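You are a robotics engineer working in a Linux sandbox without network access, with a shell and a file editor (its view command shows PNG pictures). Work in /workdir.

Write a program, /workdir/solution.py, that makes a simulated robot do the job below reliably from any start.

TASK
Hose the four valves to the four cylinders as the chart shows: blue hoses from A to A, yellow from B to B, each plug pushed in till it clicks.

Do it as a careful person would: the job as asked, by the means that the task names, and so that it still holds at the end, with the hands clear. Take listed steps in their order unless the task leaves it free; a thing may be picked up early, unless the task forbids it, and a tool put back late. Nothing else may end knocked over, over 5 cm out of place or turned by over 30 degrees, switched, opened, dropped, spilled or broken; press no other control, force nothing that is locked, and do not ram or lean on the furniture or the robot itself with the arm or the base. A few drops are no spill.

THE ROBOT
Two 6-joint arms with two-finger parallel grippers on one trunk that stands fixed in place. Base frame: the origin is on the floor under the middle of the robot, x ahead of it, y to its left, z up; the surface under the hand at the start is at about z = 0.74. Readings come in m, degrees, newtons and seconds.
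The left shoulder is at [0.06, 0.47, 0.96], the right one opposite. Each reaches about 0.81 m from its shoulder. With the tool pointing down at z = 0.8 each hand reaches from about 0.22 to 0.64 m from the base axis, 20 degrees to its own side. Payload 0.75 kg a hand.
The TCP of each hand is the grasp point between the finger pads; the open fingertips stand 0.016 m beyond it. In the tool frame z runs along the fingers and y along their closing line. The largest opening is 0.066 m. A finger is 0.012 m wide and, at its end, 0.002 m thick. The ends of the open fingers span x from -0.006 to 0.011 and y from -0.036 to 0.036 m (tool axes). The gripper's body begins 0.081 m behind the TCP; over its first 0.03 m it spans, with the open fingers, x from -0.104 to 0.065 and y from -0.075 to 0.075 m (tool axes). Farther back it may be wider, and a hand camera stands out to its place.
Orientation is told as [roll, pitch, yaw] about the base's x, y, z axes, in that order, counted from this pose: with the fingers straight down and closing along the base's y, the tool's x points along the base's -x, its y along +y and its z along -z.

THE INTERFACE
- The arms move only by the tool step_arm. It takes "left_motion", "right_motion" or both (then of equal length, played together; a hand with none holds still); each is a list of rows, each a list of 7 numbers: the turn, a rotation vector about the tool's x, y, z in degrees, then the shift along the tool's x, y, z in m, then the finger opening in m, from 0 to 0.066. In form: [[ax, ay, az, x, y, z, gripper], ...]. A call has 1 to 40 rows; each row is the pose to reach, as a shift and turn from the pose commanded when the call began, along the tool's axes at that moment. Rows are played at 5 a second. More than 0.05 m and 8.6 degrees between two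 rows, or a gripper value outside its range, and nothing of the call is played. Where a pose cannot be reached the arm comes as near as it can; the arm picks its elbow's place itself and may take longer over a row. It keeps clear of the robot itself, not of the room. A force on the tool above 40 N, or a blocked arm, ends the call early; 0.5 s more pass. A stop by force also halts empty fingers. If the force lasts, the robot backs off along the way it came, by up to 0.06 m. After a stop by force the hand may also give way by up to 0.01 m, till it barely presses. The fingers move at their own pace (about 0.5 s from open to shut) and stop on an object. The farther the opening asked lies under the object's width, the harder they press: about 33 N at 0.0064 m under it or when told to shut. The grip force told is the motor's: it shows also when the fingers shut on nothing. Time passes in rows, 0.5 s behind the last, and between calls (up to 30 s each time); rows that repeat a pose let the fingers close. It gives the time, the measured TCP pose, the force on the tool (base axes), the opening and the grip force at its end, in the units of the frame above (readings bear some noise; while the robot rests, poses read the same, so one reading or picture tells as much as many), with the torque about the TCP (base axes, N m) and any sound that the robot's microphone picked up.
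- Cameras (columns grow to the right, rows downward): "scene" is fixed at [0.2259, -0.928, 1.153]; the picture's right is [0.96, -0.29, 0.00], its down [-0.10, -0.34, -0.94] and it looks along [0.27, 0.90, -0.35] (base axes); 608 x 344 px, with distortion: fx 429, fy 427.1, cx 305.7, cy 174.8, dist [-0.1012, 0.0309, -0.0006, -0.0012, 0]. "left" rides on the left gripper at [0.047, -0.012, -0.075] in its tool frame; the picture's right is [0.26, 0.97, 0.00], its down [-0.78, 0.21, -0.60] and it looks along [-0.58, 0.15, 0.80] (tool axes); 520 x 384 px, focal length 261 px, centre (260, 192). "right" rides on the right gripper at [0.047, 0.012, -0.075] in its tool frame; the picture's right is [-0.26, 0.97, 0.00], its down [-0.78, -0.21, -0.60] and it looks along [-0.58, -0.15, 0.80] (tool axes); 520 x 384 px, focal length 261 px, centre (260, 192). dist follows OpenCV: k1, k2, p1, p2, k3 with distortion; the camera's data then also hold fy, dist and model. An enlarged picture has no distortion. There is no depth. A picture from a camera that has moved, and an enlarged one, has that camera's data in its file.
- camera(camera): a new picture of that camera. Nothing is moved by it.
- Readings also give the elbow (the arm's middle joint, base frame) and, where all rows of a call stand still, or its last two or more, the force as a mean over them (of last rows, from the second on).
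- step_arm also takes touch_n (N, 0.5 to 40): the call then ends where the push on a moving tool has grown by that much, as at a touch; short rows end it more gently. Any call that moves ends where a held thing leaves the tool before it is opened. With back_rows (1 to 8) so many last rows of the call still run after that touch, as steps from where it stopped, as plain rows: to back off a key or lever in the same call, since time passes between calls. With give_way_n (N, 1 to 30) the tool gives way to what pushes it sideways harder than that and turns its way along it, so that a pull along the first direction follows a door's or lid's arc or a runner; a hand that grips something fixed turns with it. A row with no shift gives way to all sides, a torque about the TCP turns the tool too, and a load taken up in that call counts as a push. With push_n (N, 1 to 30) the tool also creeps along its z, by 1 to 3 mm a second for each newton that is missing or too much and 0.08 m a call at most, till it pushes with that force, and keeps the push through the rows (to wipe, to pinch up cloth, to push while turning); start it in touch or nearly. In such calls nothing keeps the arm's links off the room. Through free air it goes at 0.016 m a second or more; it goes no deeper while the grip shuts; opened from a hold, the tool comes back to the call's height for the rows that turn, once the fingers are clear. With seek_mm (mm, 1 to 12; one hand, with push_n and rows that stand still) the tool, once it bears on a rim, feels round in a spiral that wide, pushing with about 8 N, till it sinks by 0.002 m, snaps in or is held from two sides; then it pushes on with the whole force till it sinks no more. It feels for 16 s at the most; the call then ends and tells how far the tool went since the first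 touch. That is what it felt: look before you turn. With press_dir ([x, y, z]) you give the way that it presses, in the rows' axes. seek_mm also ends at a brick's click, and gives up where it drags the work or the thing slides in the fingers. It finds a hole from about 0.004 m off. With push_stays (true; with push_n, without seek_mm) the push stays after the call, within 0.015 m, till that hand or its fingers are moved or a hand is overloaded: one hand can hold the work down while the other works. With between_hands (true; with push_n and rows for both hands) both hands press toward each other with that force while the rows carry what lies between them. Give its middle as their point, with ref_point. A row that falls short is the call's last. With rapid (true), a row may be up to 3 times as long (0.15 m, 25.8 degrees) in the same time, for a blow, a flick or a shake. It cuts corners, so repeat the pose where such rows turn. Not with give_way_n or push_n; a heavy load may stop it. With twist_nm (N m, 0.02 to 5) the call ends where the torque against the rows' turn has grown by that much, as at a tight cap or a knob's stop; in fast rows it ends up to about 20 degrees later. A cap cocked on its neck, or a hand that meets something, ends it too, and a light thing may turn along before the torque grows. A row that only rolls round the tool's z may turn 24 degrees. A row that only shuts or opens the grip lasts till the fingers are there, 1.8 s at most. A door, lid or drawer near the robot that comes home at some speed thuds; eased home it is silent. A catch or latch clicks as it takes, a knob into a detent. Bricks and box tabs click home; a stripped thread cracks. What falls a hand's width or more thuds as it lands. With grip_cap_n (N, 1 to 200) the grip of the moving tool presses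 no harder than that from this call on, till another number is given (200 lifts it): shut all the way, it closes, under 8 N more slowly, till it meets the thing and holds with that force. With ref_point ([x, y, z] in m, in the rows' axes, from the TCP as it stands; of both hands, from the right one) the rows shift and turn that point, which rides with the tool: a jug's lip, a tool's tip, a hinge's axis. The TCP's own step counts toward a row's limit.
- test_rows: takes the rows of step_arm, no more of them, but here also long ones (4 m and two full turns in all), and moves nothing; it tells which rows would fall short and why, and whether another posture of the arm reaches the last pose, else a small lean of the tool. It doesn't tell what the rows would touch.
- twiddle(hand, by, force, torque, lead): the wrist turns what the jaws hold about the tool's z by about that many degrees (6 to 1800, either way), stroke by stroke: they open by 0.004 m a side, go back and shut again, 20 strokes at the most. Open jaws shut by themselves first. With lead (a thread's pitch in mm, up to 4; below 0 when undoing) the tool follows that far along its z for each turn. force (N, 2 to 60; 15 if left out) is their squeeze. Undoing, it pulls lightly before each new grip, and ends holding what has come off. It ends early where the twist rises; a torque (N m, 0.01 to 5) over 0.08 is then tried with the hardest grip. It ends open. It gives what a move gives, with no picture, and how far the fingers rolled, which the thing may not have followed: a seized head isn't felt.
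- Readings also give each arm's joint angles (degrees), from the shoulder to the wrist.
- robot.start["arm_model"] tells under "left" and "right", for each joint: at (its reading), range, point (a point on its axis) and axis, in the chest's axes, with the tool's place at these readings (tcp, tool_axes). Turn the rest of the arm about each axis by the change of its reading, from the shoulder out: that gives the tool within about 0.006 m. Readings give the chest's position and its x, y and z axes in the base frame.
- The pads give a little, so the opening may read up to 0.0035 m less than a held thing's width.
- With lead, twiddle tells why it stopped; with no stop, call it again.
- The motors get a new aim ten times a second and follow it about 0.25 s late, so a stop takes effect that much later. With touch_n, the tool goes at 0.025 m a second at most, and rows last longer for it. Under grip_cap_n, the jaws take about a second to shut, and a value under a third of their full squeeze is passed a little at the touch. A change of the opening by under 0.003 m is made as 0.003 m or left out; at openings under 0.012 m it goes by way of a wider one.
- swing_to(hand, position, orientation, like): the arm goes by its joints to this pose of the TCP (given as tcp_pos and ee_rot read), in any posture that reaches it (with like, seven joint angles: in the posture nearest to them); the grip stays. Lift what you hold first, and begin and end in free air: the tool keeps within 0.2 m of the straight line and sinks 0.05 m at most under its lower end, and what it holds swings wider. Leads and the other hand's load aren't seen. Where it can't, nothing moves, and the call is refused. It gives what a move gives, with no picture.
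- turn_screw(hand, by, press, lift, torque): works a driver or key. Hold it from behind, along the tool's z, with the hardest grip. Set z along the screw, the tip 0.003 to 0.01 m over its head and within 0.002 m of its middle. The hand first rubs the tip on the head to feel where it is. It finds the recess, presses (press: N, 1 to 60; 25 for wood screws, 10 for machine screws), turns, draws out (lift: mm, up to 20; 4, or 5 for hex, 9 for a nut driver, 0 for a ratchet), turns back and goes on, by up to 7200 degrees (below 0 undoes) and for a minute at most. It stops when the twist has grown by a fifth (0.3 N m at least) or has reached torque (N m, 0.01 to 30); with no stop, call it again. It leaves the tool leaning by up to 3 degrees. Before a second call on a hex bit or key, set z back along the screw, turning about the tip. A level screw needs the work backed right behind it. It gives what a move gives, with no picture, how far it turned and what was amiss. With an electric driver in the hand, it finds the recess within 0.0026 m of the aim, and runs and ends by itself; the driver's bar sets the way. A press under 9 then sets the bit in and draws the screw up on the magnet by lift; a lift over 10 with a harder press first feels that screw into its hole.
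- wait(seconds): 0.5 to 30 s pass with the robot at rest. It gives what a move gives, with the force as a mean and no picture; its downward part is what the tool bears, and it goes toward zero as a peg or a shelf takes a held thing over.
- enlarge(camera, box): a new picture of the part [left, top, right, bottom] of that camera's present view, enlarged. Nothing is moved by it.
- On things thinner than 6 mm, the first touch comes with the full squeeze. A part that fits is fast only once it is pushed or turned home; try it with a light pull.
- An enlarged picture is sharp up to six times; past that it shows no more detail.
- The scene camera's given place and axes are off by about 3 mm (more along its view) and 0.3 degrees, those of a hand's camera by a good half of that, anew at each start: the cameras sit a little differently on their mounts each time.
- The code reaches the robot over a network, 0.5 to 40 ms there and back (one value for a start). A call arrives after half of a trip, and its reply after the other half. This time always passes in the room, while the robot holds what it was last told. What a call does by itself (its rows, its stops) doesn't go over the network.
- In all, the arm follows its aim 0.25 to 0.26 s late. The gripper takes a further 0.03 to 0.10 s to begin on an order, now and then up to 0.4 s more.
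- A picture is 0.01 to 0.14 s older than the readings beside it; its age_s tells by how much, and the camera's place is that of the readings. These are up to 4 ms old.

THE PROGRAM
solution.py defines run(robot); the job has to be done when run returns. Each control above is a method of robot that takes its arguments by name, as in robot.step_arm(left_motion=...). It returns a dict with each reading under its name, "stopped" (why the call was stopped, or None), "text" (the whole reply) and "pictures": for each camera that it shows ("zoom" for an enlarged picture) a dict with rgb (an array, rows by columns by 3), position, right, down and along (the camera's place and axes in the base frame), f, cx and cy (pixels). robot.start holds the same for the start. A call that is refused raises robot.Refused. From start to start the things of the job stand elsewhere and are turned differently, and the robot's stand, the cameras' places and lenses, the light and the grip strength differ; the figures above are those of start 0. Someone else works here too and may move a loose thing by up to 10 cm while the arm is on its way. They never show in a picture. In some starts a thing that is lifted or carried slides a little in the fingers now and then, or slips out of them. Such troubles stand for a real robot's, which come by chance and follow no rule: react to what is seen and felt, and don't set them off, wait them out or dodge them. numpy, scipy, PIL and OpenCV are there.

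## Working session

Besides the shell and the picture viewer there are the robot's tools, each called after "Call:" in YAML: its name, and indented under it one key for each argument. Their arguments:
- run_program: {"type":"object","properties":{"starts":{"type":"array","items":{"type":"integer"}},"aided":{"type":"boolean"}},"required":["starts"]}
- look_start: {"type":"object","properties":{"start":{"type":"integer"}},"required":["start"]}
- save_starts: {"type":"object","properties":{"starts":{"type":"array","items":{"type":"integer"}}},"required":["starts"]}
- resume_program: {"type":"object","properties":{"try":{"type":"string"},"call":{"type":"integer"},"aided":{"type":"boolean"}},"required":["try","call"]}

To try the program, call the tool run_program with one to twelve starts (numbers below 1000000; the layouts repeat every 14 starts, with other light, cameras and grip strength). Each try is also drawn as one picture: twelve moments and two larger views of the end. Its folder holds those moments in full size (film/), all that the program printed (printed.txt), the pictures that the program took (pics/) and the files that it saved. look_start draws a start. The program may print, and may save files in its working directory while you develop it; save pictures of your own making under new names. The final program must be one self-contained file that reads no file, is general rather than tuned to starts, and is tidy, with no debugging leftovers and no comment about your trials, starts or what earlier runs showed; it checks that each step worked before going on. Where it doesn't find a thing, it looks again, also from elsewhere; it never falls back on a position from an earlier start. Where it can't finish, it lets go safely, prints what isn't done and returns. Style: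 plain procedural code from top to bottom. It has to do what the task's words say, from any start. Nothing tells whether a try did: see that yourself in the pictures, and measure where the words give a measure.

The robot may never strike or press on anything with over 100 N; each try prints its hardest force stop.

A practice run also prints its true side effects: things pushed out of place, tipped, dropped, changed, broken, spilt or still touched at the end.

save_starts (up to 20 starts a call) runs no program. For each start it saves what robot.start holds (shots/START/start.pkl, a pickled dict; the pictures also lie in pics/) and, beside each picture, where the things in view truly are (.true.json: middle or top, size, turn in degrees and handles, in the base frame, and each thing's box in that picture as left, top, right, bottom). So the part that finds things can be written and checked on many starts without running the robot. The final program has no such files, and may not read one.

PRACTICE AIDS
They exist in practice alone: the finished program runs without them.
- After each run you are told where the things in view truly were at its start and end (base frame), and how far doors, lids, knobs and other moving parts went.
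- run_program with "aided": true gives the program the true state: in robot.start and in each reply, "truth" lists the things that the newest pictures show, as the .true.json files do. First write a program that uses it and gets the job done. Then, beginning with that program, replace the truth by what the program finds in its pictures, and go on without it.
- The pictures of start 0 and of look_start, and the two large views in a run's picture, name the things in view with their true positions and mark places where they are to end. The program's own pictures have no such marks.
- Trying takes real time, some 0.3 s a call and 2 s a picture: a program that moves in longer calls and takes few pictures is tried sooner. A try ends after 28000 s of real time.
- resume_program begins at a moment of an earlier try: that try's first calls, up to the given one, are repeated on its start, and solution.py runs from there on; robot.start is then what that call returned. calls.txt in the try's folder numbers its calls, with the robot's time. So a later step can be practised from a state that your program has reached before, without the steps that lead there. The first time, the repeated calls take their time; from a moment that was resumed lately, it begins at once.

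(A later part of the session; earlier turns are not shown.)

Call:
run_program:
  starts: [114,115,116,117,118,119,120,121,122,123,124,125]

```text
start 114: the program ran to its end; ended at 751 s after 486 calls; force stops 0; side effects: none; picture: runs/038_start114/film.png
truly, at the start (base frame, m): blue air hose middle [0.359, 0.317, 0.743]; blue hose plug middle [0.315, 0.225, 0.746], turned -6.0 degrees; blue hose plug middle [0.358, 0.215, 0.746], turned 1.0 degrees; blue air hose middle [0.433, 0.326, 0.743]; blue hose plug middle [0.401, 0.229, 0.746], turned 1.0 degrees; blue hose plug middle [0.445, 0.225, 0.746], turned 8.0 degrees; blue air hose middle [0.518, 0.315, 0.743]; blue hose plug middle [0.48, 0.221, 0.746], turned -3.0 degrees; blue hose plug middle [0.524, 0.214, 0.746], turned 5.0 degrees; blue air hose middle [0.621, 0.317, 0.743]; blue hose plug middle [0.583, 0.222, 0.746], turned -3.0 degrees; blue hose plug middle [0.626, 0.215, 0.746], turned 5.0 degrees; yellow air hose middle [0.346, -0.345, 0.743]; yellow hose plug middle [0.313, -0.249, 0.746], turned 10.0 degrees; yellow hose plug middle [0.357, -0.244, 0.746], turned -176.0 degrees; yellow air hose middle [0.425, -0.332, 0.743]
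truly, at the end (base frame, m): blue air hose middle [0.442, -0.086, 0.814]; blue hose plug middle [0.472, -0.04, 0.806], turned 113.0 degrees; blue hose plug middle [0.398, -0.072, 0.805], turned 94.0 degrees; blue air hose middle [0.451, 0.098, 0.829]; blue hose plug middle [0.472, 0.04, 0.806], turned 157.0 degrees; blue hose plug middle [0.398, 0.072, 0.805], turned 96.0 degrees; blue air hose middle [0.469, -0.043, 0.835]; blue hose plug middle [0.398, -0.024, 0.805], turned 146.0 degrees; blue hose plug middle [0.472, -0.12, 0.806], turned 84.0 degrees; blue air hose middle [0.464, 0.053, 0.823]; blue hose plug middle [0.472, 0.12, 0.806], turned 116.0 degrees; blue hose plug middle [0.398, 0.024, 0.805], turned 42.0 degrees; yellow air hose middle [0.473, 0.086, 0.837]; yellow hose plug middle [0.352, 0.072, 0.805], turned 85.0 degrees; yellow hose plug middle [0.55, 0.04, 0.806], turned 30.0 degrees; yellow air hose middle [0.467, -0.067, 0.844]
Done: all eight hoses are plugged in as the chart shows.
seated 16 [] 0

start 115: the program ran to its end; ended at 795 s after 491 calls; force stops 0; side effects: none; picture: runs/038_start115/film.png
truly, at the start (base frame, m): blue air hose middle [0.31, 0.26, 0.744]; blue hose plug middle [0.327, 0.159, 0.746], turned -159.0 degrees; blue hose plug middle [0.374, 0.179, 0.747], turned -77.0 degrees; blue air hose middle [0.376, 0.206, 0.744]; blue hose plug middle [0.349, 0.1, 0.746], turned 175.0 degrees; blue hose plug middle [0.393, 0.113, 0.746], turned -5.0 degrees; blue air hose middle [0.436, 0.227, 0.744]; blue hose plug middle [0.459, 0.137, 0.747], turned 4.0 degrees; blue hose plug middle [0.501, 0.139, 0.746], turned 28.0 degrees; blue air hose middle [0.594, 0.244, 0.743]; blue hose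 plug middle [0.584, 0.142, 0.746], turned 14.0 degrees; blue hose plug middle [0.628, 0.148, 0.746], turned 22.0 degrees; yellow air hose middle [0.268, -0.458, 0.743]; yellow hose plug middle [0.281, -0.353, 0.746], turned -18.0 degrees; yellow hose plug middle [0.321, -0.375, 0.747], turned -18.0 degrees; yellow air hose middle [0.348, -0.405, 0.744]
truly, at the end (base frame, m): blue air hose middle [0.477, -0.047, 0.841]; blue hose plug middle [0.472, 0.02, 0.806], turned 152.0 degrees; blue hose plug middle [0.398, -0.076, 0.805], turned 45.0 degrees; blue air hose middle [0.478, -0.151, 0.826]; blue hose plug middle [0.398, -0.172, 0.805], turned 110.0 degrees; blue hose plug middle [0.472, -0.14, 0.806], turned 36.0 degrees; blue air hose middle [0.469, -0.163, 0.824]; blue hose plug middle [0.398, -0.124, 0.805], turned 160.0 degrees; blue hose plug middle [0.472, -0.22, 0.806], turned 29.0 degrees; blue air hose middle [0.44, 0.0, 0.837]; blue hose plug middle [0.398, -0.028, 0.805], turned 29.0 degrees; blue hose plug middle [0.472, -0.06, 0.806], turned 171.0 degrees; yellow air hose middle [0.467, -0.13, 0.832]; yellow hose plug middle [0.55, -0.14, 0.806], turned -129.0 degrees; yellow hose plug middle [0.352, -0.172, 0.805], turned -63.0 degrees; yellow air hose middle [0.467, -0.061, 0.833]
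Done: all eight hoses are plugged in as the chart shows.
seated 16 [] 0

start 116: the program ran to its end; ended at 759 s after 492 calls; force stops 26, the hardest at 56 N; side effects: rig blue hose is still touched; rig blue hose is still touched; rig blue hose is still touched; picture: runs/038_start116/film.png
truly, at the start (base frame, m): blue air hose middle [0.256, 0.253, 0.743]; blue hose plug middle [0.265, 0.152, 0.746], turned 24.0 degrees; blue hose plug middle [0.307, 0.165, 0.746], turned 31.0 degrees; blue air hose middle [0.359, 0.231, 0.743]; blue hose plug middle [0.342, 0.13, 0.746], turned 10.0 degrees; blue hose plug middle [0.386, 0.132, 0.746], turned 18.0 degrees; blue air hose middle [0.441, 0.239, 0.743]; blue hose plug middle [0.42, 0.139, 0.746], turned 7.0 degrees; blue hose plug middle [0.464, 0.14, 0.746], turned 15.0 degrees; blue air hose middle [0.619, 0.188, 0.743]; blue hose plug middle [0.578, 0.094, 0.746], turned -5.0 degrees; blue hose plug middle [0.621, 0.086, 0.746], turned 3.0 degrees; yellow air hose middle [0.319, -0.477, 0.743]; yellow hose plug middle [0.319, -0.375, 0.746], turned -10.0 degrees; yellow hose plug middle [0.365, -0.384, 0.746], turned 162.0 degrees; yellow air hose middle [0.376, -0.413, 0.744]
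truly, at the end (base frame, m): blue air hose middle [0.374, -0.087, 0.895]; blue hose plug middle [0.348, -0.029, 0.806], turned 56.0 degrees; blue hose plug middle [0.422, -0.061, 0.806], turned 146.0 degrees; blue air hose middle [0.351, -0.182, 0.864]; blue hose plug middle [0.347, -0.172, 0.806], turned 102.0 degrees; blue hose plug middle [0.422, -0.141, 0.806], turned 29.0 degrees; blue air hose middle [0.379, -0.173, 0.833]; blue hose plug middle [0.348, -0.125, 0.805], turned 137.0 degrees; blue hose plug middle [0.422, -0.22, 0.806], turned 30.0 degrees; blue air hose middle [0.419, -0.051, 0.828]; blue hose plug middle [0.422, 0.02, 0.806], turned 124.0 degrees; blue hose plug middle [0.348, -0.076, 0.805], turned 20.0 degrees; yellow air hose middle [0.393, -0.184, 0.844]; yellow hose plug middle [0.5, -0.14, 0.806], turned 71.0 degrees; yellow hose plug middle [0.302, -0.172, 0.805], turned 111.0 degrees; yellow air hose middle [0.4, -0.172, 0.835]
 from after the stop).
Setback: stopped in row 3 (right hand): the force on the tool passed its limit at 40 N (the readings are from after the stop).
The right hand didn't get clear: stopped in row 4 (right hand): the force on the tool passed its limit at 54 N (the readings are from after the stop).
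Setback: stopped in row 3 (right hand): the force on the tool passed its limit at 40 N (the readings are from after the stop).
The right hand didn't get clear: stopped in row 2 (right hand): the held thing left the tool.
Setback: stopped in row 3 (right hand): the force on the tool passed its limit at 54 N (the readings are from after the stop).
The right hand didn't get clear: stopped in row 1 (right hand): the held thing left the tool.
Setback: stopped in row 3 (right hand): the force on the tool passed its limit at 53 N (the readings are from after the stop).
The right hand didn't get clear: stopped in row 3 (right hand): the held thing left the tool.
Setback: stopped in row 3 (right hand): the force on the tool passed its limit at 48 N (the readings are from after the stop).
The right hand didn't get clear: stopped in row 2 (right hand): the held thing left the tool.
Setback: stopped in row 3 (right hand): the force on the tool passed its limit at 49 N (the readings are from after the stop).
The right hand didn't get clear: stopped in row 1 (right hand): the held thing left the tool.
Setback: stopped in row 3 (right hand): the force on the tool passed its limit at 49 N (the readings are from after the stop).
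The right hand didn't get clear: stopped in row 4 (right hand): the force on the tool passed its limit at 44 N (the readings are from after the stop).
The right hand didn't get clear: stopped in row 4 (right hand): the force on the tool passed its limit at 48 N (the readings are from after the stop).
The right hand didn't get clear: stopped in row 4 (right hand): the force on the tool passed its limit at 53 N (the readings are from after the stop).
Stopped: a hose can't be plugged in.
Not done: yellow hose from valve 1 to cylinder 2 (counted from the left)
seated 14 [(692, ' the force on the tool passe'), (696, ' the force on the tool passe'), (700, ' the force on the tool passe'), (704, ' the force on the tool passe'), (708, ' the force on the tool passe'), (712, ' the force on the tool passe'), (721, ' the force on the tool passe'), (725, ' the force on the tool passe'), (729, ' the force on the tool passe'), (733, ' the force on the tool passe')] 15

start 117: the program ran to its end; ended at 779 s after 488 calls; force stops 0; side effects: none; picture: runs/038_start117/film.png
truly, at the start (base frame, m): blue air hose middle [0.41, 0.31, 0.743]; blue hose plug middle [0.343, 0.233, 0.746], turned -20.0 degrees; blue hose plug middle [0.382, 0.212, 0.746], turned -18.0 degrees; blue air hose middle [0.491, 0.363, 0.745]; blue hose plug middle [0.444, 0.262, 0.746], turned 164.0 degrees; blue hose plug middle [0.488, 0.274, 0.746], turned 159.0 degrees; blue air hose middle [0.555, 0.33, 0.744]; blue hose plug middle [0.536, 0.237, 0.746], turned 4.0 degrees; blue hose plug middle [0.58, 0.224, 0.746], turned 4.0 degrees; blue air hose middle [0.705, 0.319, 0.743]; blue hose plug middle [0.658, 0.229, 0.746], turned -9.0 degrees; blue hose plug middle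 [0.7, 0.217, 0.746], turned -1.0 degrees; yellow air hose middle [0.401, -0.337, 0.744]; yellow hose plug middle [0.342, -0.249, 0.746], turned 23.0 degrees; yellow hose plug middle [0.384, -0.241, 0.746], turned 24.0 degrees; yellow air hose middle [0.458, -0.307, 0.745]
truly, at the end (base frame, m): blue air hose middle [0.48, -0.018, 0.818]; blue hose plug middle [0.448, -0.072, 0.805], turned 144.0 degrees; blue hose plug middle [0.522, -0.04, 0.806], turned 83.0 degrees; blue air hose middle [0.515, -0.064, 0.821]; blue hose plug middle [0.448, -0.024, 0.805], turned 91.0 degrees; blue hose plug middle [0.522, -0.12, 0.806], turned 32.0 degrees; blue air hose middle [0.495, 0.081, 0.815]; blue hose plug middle [0.522, 0.04, 0.806], turned 158.0 degrees; blue hose plug middle [0.448, 0.072, 0.805], turned 89.0 degrees; blue air hose middle [0.523, 0.057, 0.824]; blue hose plug middle [0.522, 0.12, 0.806], turned -169.0 degrees; blue hose plug middle [0.448, 0.024, 0.805], turned 6.0 degrees; yellow air hose middle [0.508, 0.096, 0.871]; yellow hose plug middle [0.6, 0.04, 0.806], turned 135.0 degrees; yellow hose plug middle [0.402, 0.072, 0.805], turned 48.0 degrees; yellow air hose middle [0.513, -0.078, 0.851]
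Done: all eight hoses are plugged in as the chart shows.
seated 16 [] 0

start 118: the program ran to its end; ended at 825 s after 534 calls; force stops 0; side effects: none; picture: runs/038_start118/film.png
truly, at the start (base frame, m): blue air hose middle [0.288, 0.324, 0.743]; blue hose plug middle [0.284, 0.222, 0.746], turned 25.0 degrees; blue hose plug middle [0.327, 0.23, 0.746], turned 24.0 degrees; blue air hose middle [0.45, 0.349, 0.744]; blue hose plug middle [0.389, 0.286, 0.746], turned 162.0 degrees; blue hose plug middle [0.434, 0.231, 0.746], turned 166.0 degrees; blue air hose middle [0.474, 0.344, 0.744]; blue hose plug middle [0.485, 0.242, 0.747], turned -29.0 degrees; blue hose plug middle [0.526, 0.258, 0.746], turned 18.0 degrees; blue air hose middle [0.651, 0.317, 0.743]; blue hose plug middle [0.624, 0.219, 0.746], turned 3.0 degrees; blue hose plug middle [0.668, 0.216, 0.746], turned 11.0 degrees; yellow air hose middle [0.382, -0.393, 0.744]; yellow hose plug middle [0.36, -0.291, 0.746], turned -1.0 degrees; yellow hose plug middle [0.398, -0.297, 0.747], turned -59.0 degrees; yellow air hose middle [0.402, -0.313, 0.743]
truly, at the end (base frame, m): blue air hose middle [0.46, 0.091, 0.819]; blue hose plug middle [0.398, 0.072, 0.805], turned 156.0 degrees; blue hose plug middle [0.472, 0.04, 0.806], turned 82.0 degrees; blue air hose middle [0.436, -0.06, 0.805]; blue hose plug middle [0.472, -0.04, 0.806], turned 100.0 degrees; blue hose plug middle [0.398, -0.072, 0.805], turned 135.0 degrees; blue air hose middle [0.467, 0.076, 0.829]; blue hose plug middle [0.472, 0.12, 0.806], turned 165.0 degrees; blue hose plug middle [0.398, 0.024, 0.805], turned 47.0 degrees; blue air hose middle [0.475, -0.046, 0.82]; blue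 hose plug middle [0.398, -0.024, 0.805], turned 177.0 degrees; blue hose plug middle [0.472, -0.12, 0.806], turned 17.0 degrees; yellow air hose middle [0.46, -0.074, 0.833]; yellow hose plug middle [0.55, -0.12, 0.806], turned 60.0 degrees; yellow hose plug middle [0.353, -0.024, 0.805], turned 133.0 degrees; yellow air hose middle [0.445, 0.021, 0.847]
Setback: the plug keeps out of the fingers.
Setback: the plug isn't where it was.
Done: all eight hoses are plugged in as the chart shows.
seated 16 [(192, 'the plug keeps out of the fi'), (709, "the plug isn't where it was")] 2

start 119: the program ran to its end; ended at 956 s after 635 calls; force stops 1, the hardest at 40 N; side effects: none; picture: runs/038_start119/film.png
truly, at the start (base frame, m): blue air hose middle [0.239, 0.26, 0.743]; blue hose plug middle [0.235, 0.158, 0.746], turned 16.0 degrees; blue hose plug middle [0.278, 0.166, 0.746], turned 24.0 degrees; blue air hose middle [0.393, 0.31, 0.745]; blue hose plug middle [0.351, 0.214, 0.746], turned 169.0 degrees; blue hose plug middle [0.396, 0.212, 0.746], turned 165.0 degrees; blue air hose middle [0.457, 0.279, 0.744]; blue hose plug middle [0.439, 0.185, 0.746], turned 4.0 degrees; blue hose plug middle [0.482, 0.174, 0.746], turned 2.0 degrees; blue air hose middle [0.556, 0.262, 0.743]; blue hose plug middle [0.538, 0.162, 0.746], turned 9.0 degrees; blue hose plug middle [0.582, 0.164, 0.746], turned 17.0 degrees; yellow air hose middle [0.295, -0.376, 0.744]; yellow hose plug middle [0.266, -0.272, 0.746], turned 6.0 degrees; yellow hose plug middle [0.312, -0.281, 0.746], turned 5.0 degrees; yellow air hose middle [0.344, -0.363, 0.744]
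truly, at the end (base frame, m): blue air hose middle [0.371, -0.066, 0.813]; blue hose plug middle [0.348, -0.122, 0.805], turned 49.0 degrees; blue hose plug middle [0.422, -0.091, 0.806], turned 144.0 degrees; blue air hose middle [0.407, 0.035, 0.814]; blue hose plug middle [0.348, 0.022, 0.805], turned 74.0 degrees; blue hose plug middle [0.422, -0.01, 0.806], turned 175.0 degrees; blue air hose middle [0.424, -0.097, 0.826]; blue hose plug middle [0.348, -0.074, 0.805], turned 145.0 degrees; blue hose plug middle [0.422, -0.17, 0.806], turned 32.0 degrees; blue air hose middle [0.407, 0.002, 0.811]; blue hose plug middle [0.422, 0.07, 0.806], turned 106.0 degrees; blue hose plug middle [0.348, -0.026, 0.805], turned 32.0 degrees; yellow air hose middle [0.405, -0.126, 0.84]; yellow hose plug middle [0.5, -0.17, 0.806], turned 69.0 degrees; yellow hose plug middle [0.302, -0.074, 0.805], turned 63.0 degrees; yellow air hose middle [0.426, 0.011, 0.835]
Setback: the stem doesn't find the hole.
Setback: stopped in row 2 (right hand): the force on the tool passed its limit at 40 N (the readings are from after the stop).
Setback: the plug doesn't go home; a hose may lie under it.
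Done: all eight hoses are plugged in as the chart shows.
seated 16 [(344, "the stem doesn't find the ho"), (407, ' the force on the tool passe'), (433, "the plug doesn't go home; a ")] 3

start 120: the program ran to its end; ended at 663 s after 430 calls; force stops 3, the hardest at 40 N; side effects: none; picture: runs/038_start120/film.png
truly, at the start (base frame, m): blue air hose middle [0.348, 0.274, 0.743]; blue hose plug middle [0.294, 0.188, 0.746], turned -13.0 degrees; blue hose plug middle [0.336, 0.173, 0.746], turned -5.0 degrees; blue air hose middle [0.433, 0.291, 0.743]; blue hose plug middle [0.396, 0.194, 0.746], turned 0.0 degrees; blue hose plug middle [0.439, 0.192, 0.746], turned -11.0 degrees; blue air hose middle [0.496, 0.287, 0.744]; blue hose plug middle [0.476, 0.196, 0.746], turned 2.0 degrees; blue hose plug middle [0.522, 0.18, 0.746], turned 7.0 degrees; blue air hose middle [0.573, 0.263, 0.743]; blue hose plug middle [0.591, 0.163, 0.746], turned 27.0 degrees; blue hose plug middle [0.631, 0.18, 0.746], turned 36.0 degrees; yellow air hose middle [0.328, -0.411, 0.743]; yellow hose plug middle [0.297, -0.313, 0.746], turned 10.0 degrees; yellow hose plug middle [0.341, -0.309, 0.746], turned -177.0 degrees; yellow air hose middle [0.408, -0.387, 0.743]
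truly, at the end (base frame, m): blue air hose middle [0.444, -0.136, 0.814]; blue hose plug middle [0.472, -0.09, 0.806], turned 111.0 degrees; blue hose plug middle [0.398, -0.122, 0.805], turned 81.0 degrees; blue air hose middle [0.46, 0.058, 0.836]; blue hose plug middle [0.472, -0.01, 0.806], turned 151.0 degrees; blue hose plug middle [0.398, 0.022, 0.805], turned 98.0 degrees; blue air hose middle [0.471, -0.09, 0.843]; blue hose plug middle [0.398, -0.074, 0.805], turned 152.0 degrees; blue hose plug middle [0.472, -0.17, 0.806], turned 82.0 degrees; blue air hose middle [0.585, 0.088, 0.791]; blue hose plug middle [0.472, 0.07, 0.808], turned 136.0 degrees; yellow air hose middle [0.328, -0.411, 0.743]; yellow hose plug middle [0.297, -0.313, 0.746], turned 10.0 degrees; yellow hose plug middle [0.341, -0.309, 0.746], turned -177.0 degrees; yellow air hose middle [0.408, -0.387, 0.743]; yellow hose plug middle [0.393, -0.29, 0.746], turned -4.0 degrees
Setback: the plug doesn't go home; a hose may lie under it.
Setback: stopped in row 17 (left hand): the force on the tool passed its limit at 40 N (the readings are from after the stop).
Setback: stopped in row 2 (left hand): the force on the tool passed its limit at 40 N (the readings are from after the stop).
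Setback: the plug is gone.
Setback: stopped in row 22 (right hand): the force on the tool passed its limit at 40 N (the readings are from after the stop).
Setback: no loose blue hose is in sight and reach.
Setback: no loose blue hose is in sight and reach.
Stopped: a hose can't be plugged in.
Not done: yellow hose from valve 1 to cylinder 2 (counted from the left); blue hose from valve 2 to cylinder 1 (counted from the left); yellow hose from valve 2 to cylinder 1 (counted from the left); yellow hose from valve 3 to cylinder 4 (counted from the left); yellow hose from valve 4 to cylinder 3 (counted from the left)
seated 6 [(411, 'regrip'), (425, "the plug doesn't go home; a "), (431, ' the force on the tool passe'), (456, ' the force on the tool passe'), (477, 'the plug is gone'), (489, ' the force on the tool passe'), (584, 'no loose blue hose is in sig'), (663, 'no loose blue hose is in sig')] 8

start 121: the program ran to its end; ended at 796 s after 498 calls; force stops 0; side effects: none; picture: runs/038_start121/film.png
truly, at the start (base frame, m): blue air hose middle [0.269, 0.352, 0.743]; blue hose plug middle [0.24, 0.255, 0.746], turned 2.0 degrees; blue hose plug middle [0.284, 0.251, 0.746], turned 10.0 degrees; blue air hose middle [0.404, 0.407, 0.744]; blue hose plug middle [0.344, 0.323, 0.746], turned 156.0 degrees; blue hose plug middle [0.383, 0.308, 0.746], turned 160.0 degrees; blue air hose middle [0.404, 0.389, 0.747]; blue hose plug middle [0.444, 0.296, 0.747], turned 23.0 degrees; blue hose plug middle [0.475, 0.318, 0.746], turned 32.0 degrees; blue air hose middle [0.587, 0.36, 0.743]; blue hose plug middle [0.575, 0.259, 0.746], turned 12.0 degrees; blue hose plug middle [0.619, 0.263, 0.746], turned 20.0 degrees; yellow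 air hose middle [0.282, -0.288, 0.744]; yellow hose plug middle [0.232, -0.197, 0.746], turned 18.0 degrees; yellow hose plug middle [0.273, -0.19, 0.746], turned 18.0 degrees; yellow air hose middle [0.341, -0.272, 0.744]
truly, at the end (base frame, m): blue air hose middle [0.408, -0.004, 0.806]; blue hose plug middle [0.422, 0.01, 0.806], turned 137.0 degrees; blue hose plug middle [0.348, -0.022, 0.805], turned 52.0 degrees; blue air hose middle [0.408, 0.12, 0.808]; blue hose plug middle [0.348, 0.122, 0.805], turned 98.0 degrees; blue hose plug middle [0.422, 0.09, 0.806], turned 56.0 degrees; blue air hose middle [0.425, 0.119, 0.839]; blue hose plug middle [0.422, 0.17, 0.806], turned 151.0 degrees; blue hose plug middle [0.348, 0.074, 0.805], turned 58.0 degrees; blue air hose middle [0.424, 0.002, 0.837]; blue hose plug middle [0.348, 0.026, 0.805], turned 159.0 degrees; blue hose plug middle [0.422, -0.07, 0.806], turned 89.0 degrees; yellow air hose middle [0.418, 0.016, 0.855]; yellow hose plug middle [0.5, -0.07, 0.806], turned 124.0 degrees; yellow hose plug middle [0.302, 0.026, 0.805], turned 23.0 degrees; yellow air hose middle [0.41, 0.1, 0.828]
Done: all eight hoses are plugged in as the chart shows.
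seated 16 [] 0

start 122: the program ran to its end; ended at 751 s after 475 calls; force stops 0; side effects: none; picture: runs/038_start122/film.png
truly, at the start (base frame, m): blue air hose middle [0.297, 0.39, 0.743]; blue hose plug middle [0.291, 0.288, 0.746], turned 59.0 degrees; blue air hose middle [0.366, 0.418, 0.743]; blue hose plug middle [0.34, 0.313, 0.746], turned 172.0 degrees; blue hose plug middle [0.381, 0.324, 0.746], turned -5.0 degrees; blue air hose middle [0.446, 0.379, 0.743]; blue hose plug middle [0.433, 0.278, 0.746], turned 9.0 degrees; blue hose plug middle [0.477, 0.282, 0.746], turned 6.0 degrees; blue air hose middle [0.57, 0.384, 0.743]; blue hose plug middle [0.534, 0.288, 0.746], turned -2.0 degrees; blue hose plug middle [0.577, 0.282, 0.746], turned 6.0 degrees; yellow air hose middle [0.297, -0.303, 0.744]; yellow hose plug middle [0.24, -0.22, 0.746], turned 22.0 degrees; yellow hose plug middle [0.273, -0.203, 0.746], turned 21.0 degrees; yellow air hose middle [0.335, -0.311, 0.744]; yellow hose plug middle [0.344, -0.212, 0.746], turned 159.0 degrees
truly, at the end (base frame, m): blue air hose middle [0.405, 0.154, 0.833]; blue hose plug middle [0.422, 0.09, 0.806], turned 56.0 degrees; blue hose plug middle [0.348, 0.122, 0.805], turned 107.0 degrees; blue air hose middle [0.406, 0.108, 0.822]; blue hose plug middle [0.422, 0.17, 0.806], turned 164.0 degrees; blue hose plug middle [0.348, 0.074, 0.805], turned 107.0 degrees; blue air hose middle [0.384, 0.047, 0.851]; blue hose plug middle [0.348, -0.022, 0.805], turned 144.0 degrees; blue hose plug middle [0.422, 0.01, 0.806], turned 49.0 degrees; blue air hose middle [0.418, 0.022, 0.845]; blue hose plug middle [0.422, -0.07, 0.806], turned 48.0 degrees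; blue hose plug middle [0.348, 0.026, 0.805], turned 177.0 degrees; yellow air hose middle [0.41, 0.095, 0.856]; yellow hose plug middle [0.5, 0.17, 0.806], turned -91.0 degrees; yellow hose plug middle [0.303, 0.074, 0.805], turned -132.0 degrees; yellow air hose middle [0.396, 0.071, 0.858]
Done: all eight hoses are plugged in as the chart shows.
seated 16 [] 0

start 123: the program ran to its end; ended at 811 s after 515 calls; force stops 0; side effects: none; picture: runs/038_start123/film.png
truly, at the start (base frame, m): blue air hose middle [0.248, 0.381, 0.743]; blue hose plug middle [0.242, 0.279, 0.746], turned 16.0 degrees; blue hose plug middle [0.286, 0.286, 0.746], turned 24.0 degrees; blue air hose middle [0.384, 0.374, 0.744]; blue hose plug middle [0.352, 0.268, 0.746], turned 169.0 degrees; blue hose plug middle [0.396, 0.283, 0.746], turned 171.0 degrees; blue air hose middle [0.45, 0.364, 0.743]; blue hose plug middle [0.428, 0.265, 0.746], turned 177.0 degrees; blue hose plug middle [0.472, 0.265, 0.746], turned 13.0 degrees; blue air hose middle [0.573, 0.351, 0.743]; blue hose plug middle [0.585, 0.25, 0.746], turned 26.0 degrees; blue hose plug middle [0.627, 0.265, 0.746], turned 33.0 degrees; yellow air hose middle [0.262, -0.247, 0.743]; yellow hose plug middle [0.287, -0.148, 0.746], turned 176.0 degrees; yellow air hose middle [0.36, -0.286, 0.744]; yellow hose plug middle [0.323, -0.19, 0.746], turned 9.0 degrees
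truly, at the end (base frame, m): blue air hose middle [0.41, 0.108, 0.825]; blue hose plug middle [0.422, 0.17, 0.806], turned 142.0 degrees; blue hose plug middle [0.348, 0.074, 0.805], turned 109.0 degrees; blue air hose middle [0.404, 0.122, 0.813]; blue hose plug middle [0.348, 0.122, 0.805], turned 101.0 degrees; blue hose plug middle [0.422, 0.09, 0.806], turned 97.0 degrees; blue air hose middle [0.378, 0.034, 0.825]; blue hose plug middle [0.348, -0.022, 0.805], turned 144.0 degrees; blue hose plug middle [0.422, 0.01, 0.806], turned 94.0 degrees; blue air hose middle [0.415, 0.005, 0.825]; blue hose plug middle [0.348, 0.026, 0.805], turned 156.0 degrees; blue hose plug middle [0.422, -0.07, 0.806], turned 87.0 degrees; yellow air hose middle [0.404, 0.135, 0.883]; yellow hose plug middle [0.5, 0.17, 0.806], turned 98.0 degrees; yellow hose plug middle [0.303, 0.074, 0.805], turned 31.0 degrees; yellow air hose middle [0.386, -0.051, 0.835]
Done: all eight hoses are plugged in as the chart shows.
seated 16 [] 0

start 124: the program ran to its end; ended at 794 s after 513 calls; force stops 0; side effects: none; picture: runs/038_start124/film.png
truly, at the start (base frame, m): blue air hose middle [0.305, 0.241, 0.74]; blue hose plug middle [0.336, 0.143, 0.746], turned -148.0 degrees; blue hose plug middle [0.374, 0.166, 0.746], turned -149.0 degrees; blue air hose middle [0.421, 0.237, 0.743]; blue hose plug middle [0.419, 0.135, 0.746], turned 18.0 degrees; blue hose plug middle [0.462, 0.144, 0.746], turned 26.0 degrees; blue air hose middle [0.523, 0.257, 0.743]; blue hose plug middle [0.53, 0.155, 0.746], turned 23.0 degrees; blue hose plug middle [0.572, 0.168, 0.746], turned 30.0 degrees; blue air hose middle [0.653, 0.206, 0.743]; blue hose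 plug middle [0.645, 0.104, 0.746], turned 14.0 degrees; blue hose plug middle [0.688, 0.11, 0.746], turned 22.0 degrees; yellow air hose middle [0.367, -0.401, 0.743]; yellow hose plug middle [0.338, -0.302, 0.746], turned 7.0 degrees; yellow hose plug middle [0.382, -0.3, 0.746], turned -179.0 degrees; yellow air hose middle [0.496, -0.414, 0.744]
truly, at the end (base frame, m): blue air hose middle [0.497, -0.109, 0.827]; blue hose plug middle [0.448, -0.172, 0.805], turned 89.0 degrees; blue hose plug middle [0.522, -0.14, 0.806], turned 34.0 degrees; blue air hose middle [0.516, -0.147, 0.827]; blue hose plug middle [0.448, -0.124, 0.805], turned 139.0 degrees; blue hose plug middle [0.522, -0.22, 0.806], turned 69.0 degrees; blue air hose middle [0.513, -0.017, 0.83]; blue hose plug middle [0.448, -0.076, 0.805], turned 150.0 degrees; blue hose plug middle [0.521, 0.02, 0.806], turned 38.0 degrees; blue air hose middle [0.495, -0.08, 0.864]; blue hose plug middle [0.522, -0.06, 0.806], turned 134.0 degrees; blue hose plug middle [0.448, -0.028, 0.805], turned -2.0 degrees; yellow air hose middle [0.513, -0.054, 0.859]; yellow hose plug middle [0.6, -0.06, 0.806], turned 68.0 degrees; yellow hose plug middle [0.402, -0.028, 0.805], turned 84.0 degrees; yellow air hose middle [0.52, -0.165, 0.839]
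Done: all eight hoses are plugged in as the chart shows.
seated 16 [] 0

start 125: the program ran to its end; ended at 764 s after 488 calls; force stops 0; side effects: none; picture: runs/038_start125/film.png
truly, at the start (base frame, m): blue air hose middle [0.292, 0.245, 0.743]; blue hose plug middle [0.282, 0.143, 0.746], turned 11.0 degrees; blue hose plug middle [0.326, 0.148, 0.746], turned 45.0 degrees; blue air hose middle [0.36, 0.281, 0.743]; blue hose plug middle [0.387, 0.183, 0.746], turned 35.0 degrees; blue hose plug middle [0.426, 0.203, 0.746], turned 75.0 degrees; blue air hose middle [0.472, 0.277, 0.743]; blue hose plug middle [0.469, 0.175, 0.746], turned 17.0 degrees; blue hose plug middle [0.512, 0.183, 0.746], turned 25.0 degrees; blue air hose middle [0.614, 0.277, 0.743]; blue hose plug middle [0.567, 0.188, 0.746], turned -9.0 degrees; blue hose plug middle [0.609, 0.176, 0.746], turned -1.0 degrees; yellow air hose middle [0.315, -0.348, 0.743]; yellow hose plug middle [0.297, -0.247, 0.746], turned 2.0 degrees; yellow hose plug middle [0.341, -0.249, 0.746], turned 175.0 degrees; yellow air hose middle [0.402, -0.362, 0.743]
truly, at the end (base frame, m): blue air hose middle [0.464, -0.099, 0.82]; blue hose plug middle [0.398, -0.074, 0.805], turned 104.0 degrees; blue hose plug middle [0.472, -0.17, 0.806], turned 71.0 degrees; blue air hose middle [0.446, -0.134, 0.819]; blue hose plug middle [0.472, -0.09, 0.806], turned 109.0 degrees; blue hose plug middle [0.398, -0.122, 0.805], turned 89.0 degrees; blue air hose middle [0.439, -0.009, 0.807]; blue hose plug middle [0.472, -0.01, 0.806], turned 91.0 degrees; blue hose plug middle [0.398, 0.022, 0.805], turned 52.0 degrees; blue air hose middle [0.471, 0.014, 0.823]; blue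 hose plug middle [0.472, 0.07, 0.806], turned 155.0 degrees; blue hose plug middle [0.398, -0.026, 0.805], turned 39.0 degrees; yellow air hose middle [0.466, -0.12, 0.845]; yellow hose plug middle [0.55, -0.09, 0.806], turned 70.0 degrees; yellow hose plug middle [0.352, -0.122, 0.805], turned 117.0 degrees; yellow air hose middle [0.466, -0.097, 0.871]
Done: all eight hoses are plugged in as the chart shows.
seated 16 [] 0
```

```bash
cd /workdir && ls && ls runs | tail -20 && wc -l src/*
```

```text
D.pkl
D2.pkl
board.py
cal.py
dev.py
dev_tail.py
ed.py
fin.py
final.py
fitdims.py
fitq.py
fitq2.py
ld.py
lib.py
lib0.py
lib1.py
lib2.py
m.png
m_scene.png
mk.sh
mkfinal.sh
mont.py
ov.pkl
pics
plug.py
res.sh
runs
shots
sim.py
sl.py
solution.py
src
src_020
src_021
src_027
src_029
src_032
src_037
st.py
start0
state1.pkl
t.py
t_ch.py
t_ch2.py
t_ov.py
t_plan.py
tail.py
tail_96.py
tail_c.py
tail_ins.py
tail_rest.py
tail_sd.py
tail_x.py
tl.py
034_start109
034_start110
034_start111
034_start112
034_start113
035_start109
036_start104
037_start104
038_start114
038_start115
038_start116
038_start117
038_start118
038_start119
038_start120
038_start121
038_start122
038_start123
038_start124
038_start125
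  442 src/a_arm.py
  220 src/b_plate.py
  231 src/c_plug.py
  166 src/e_steps.py
  569 src/f_job.py
  125 src/g_chart.py
   70 src/h_run.py
 1823 total
```

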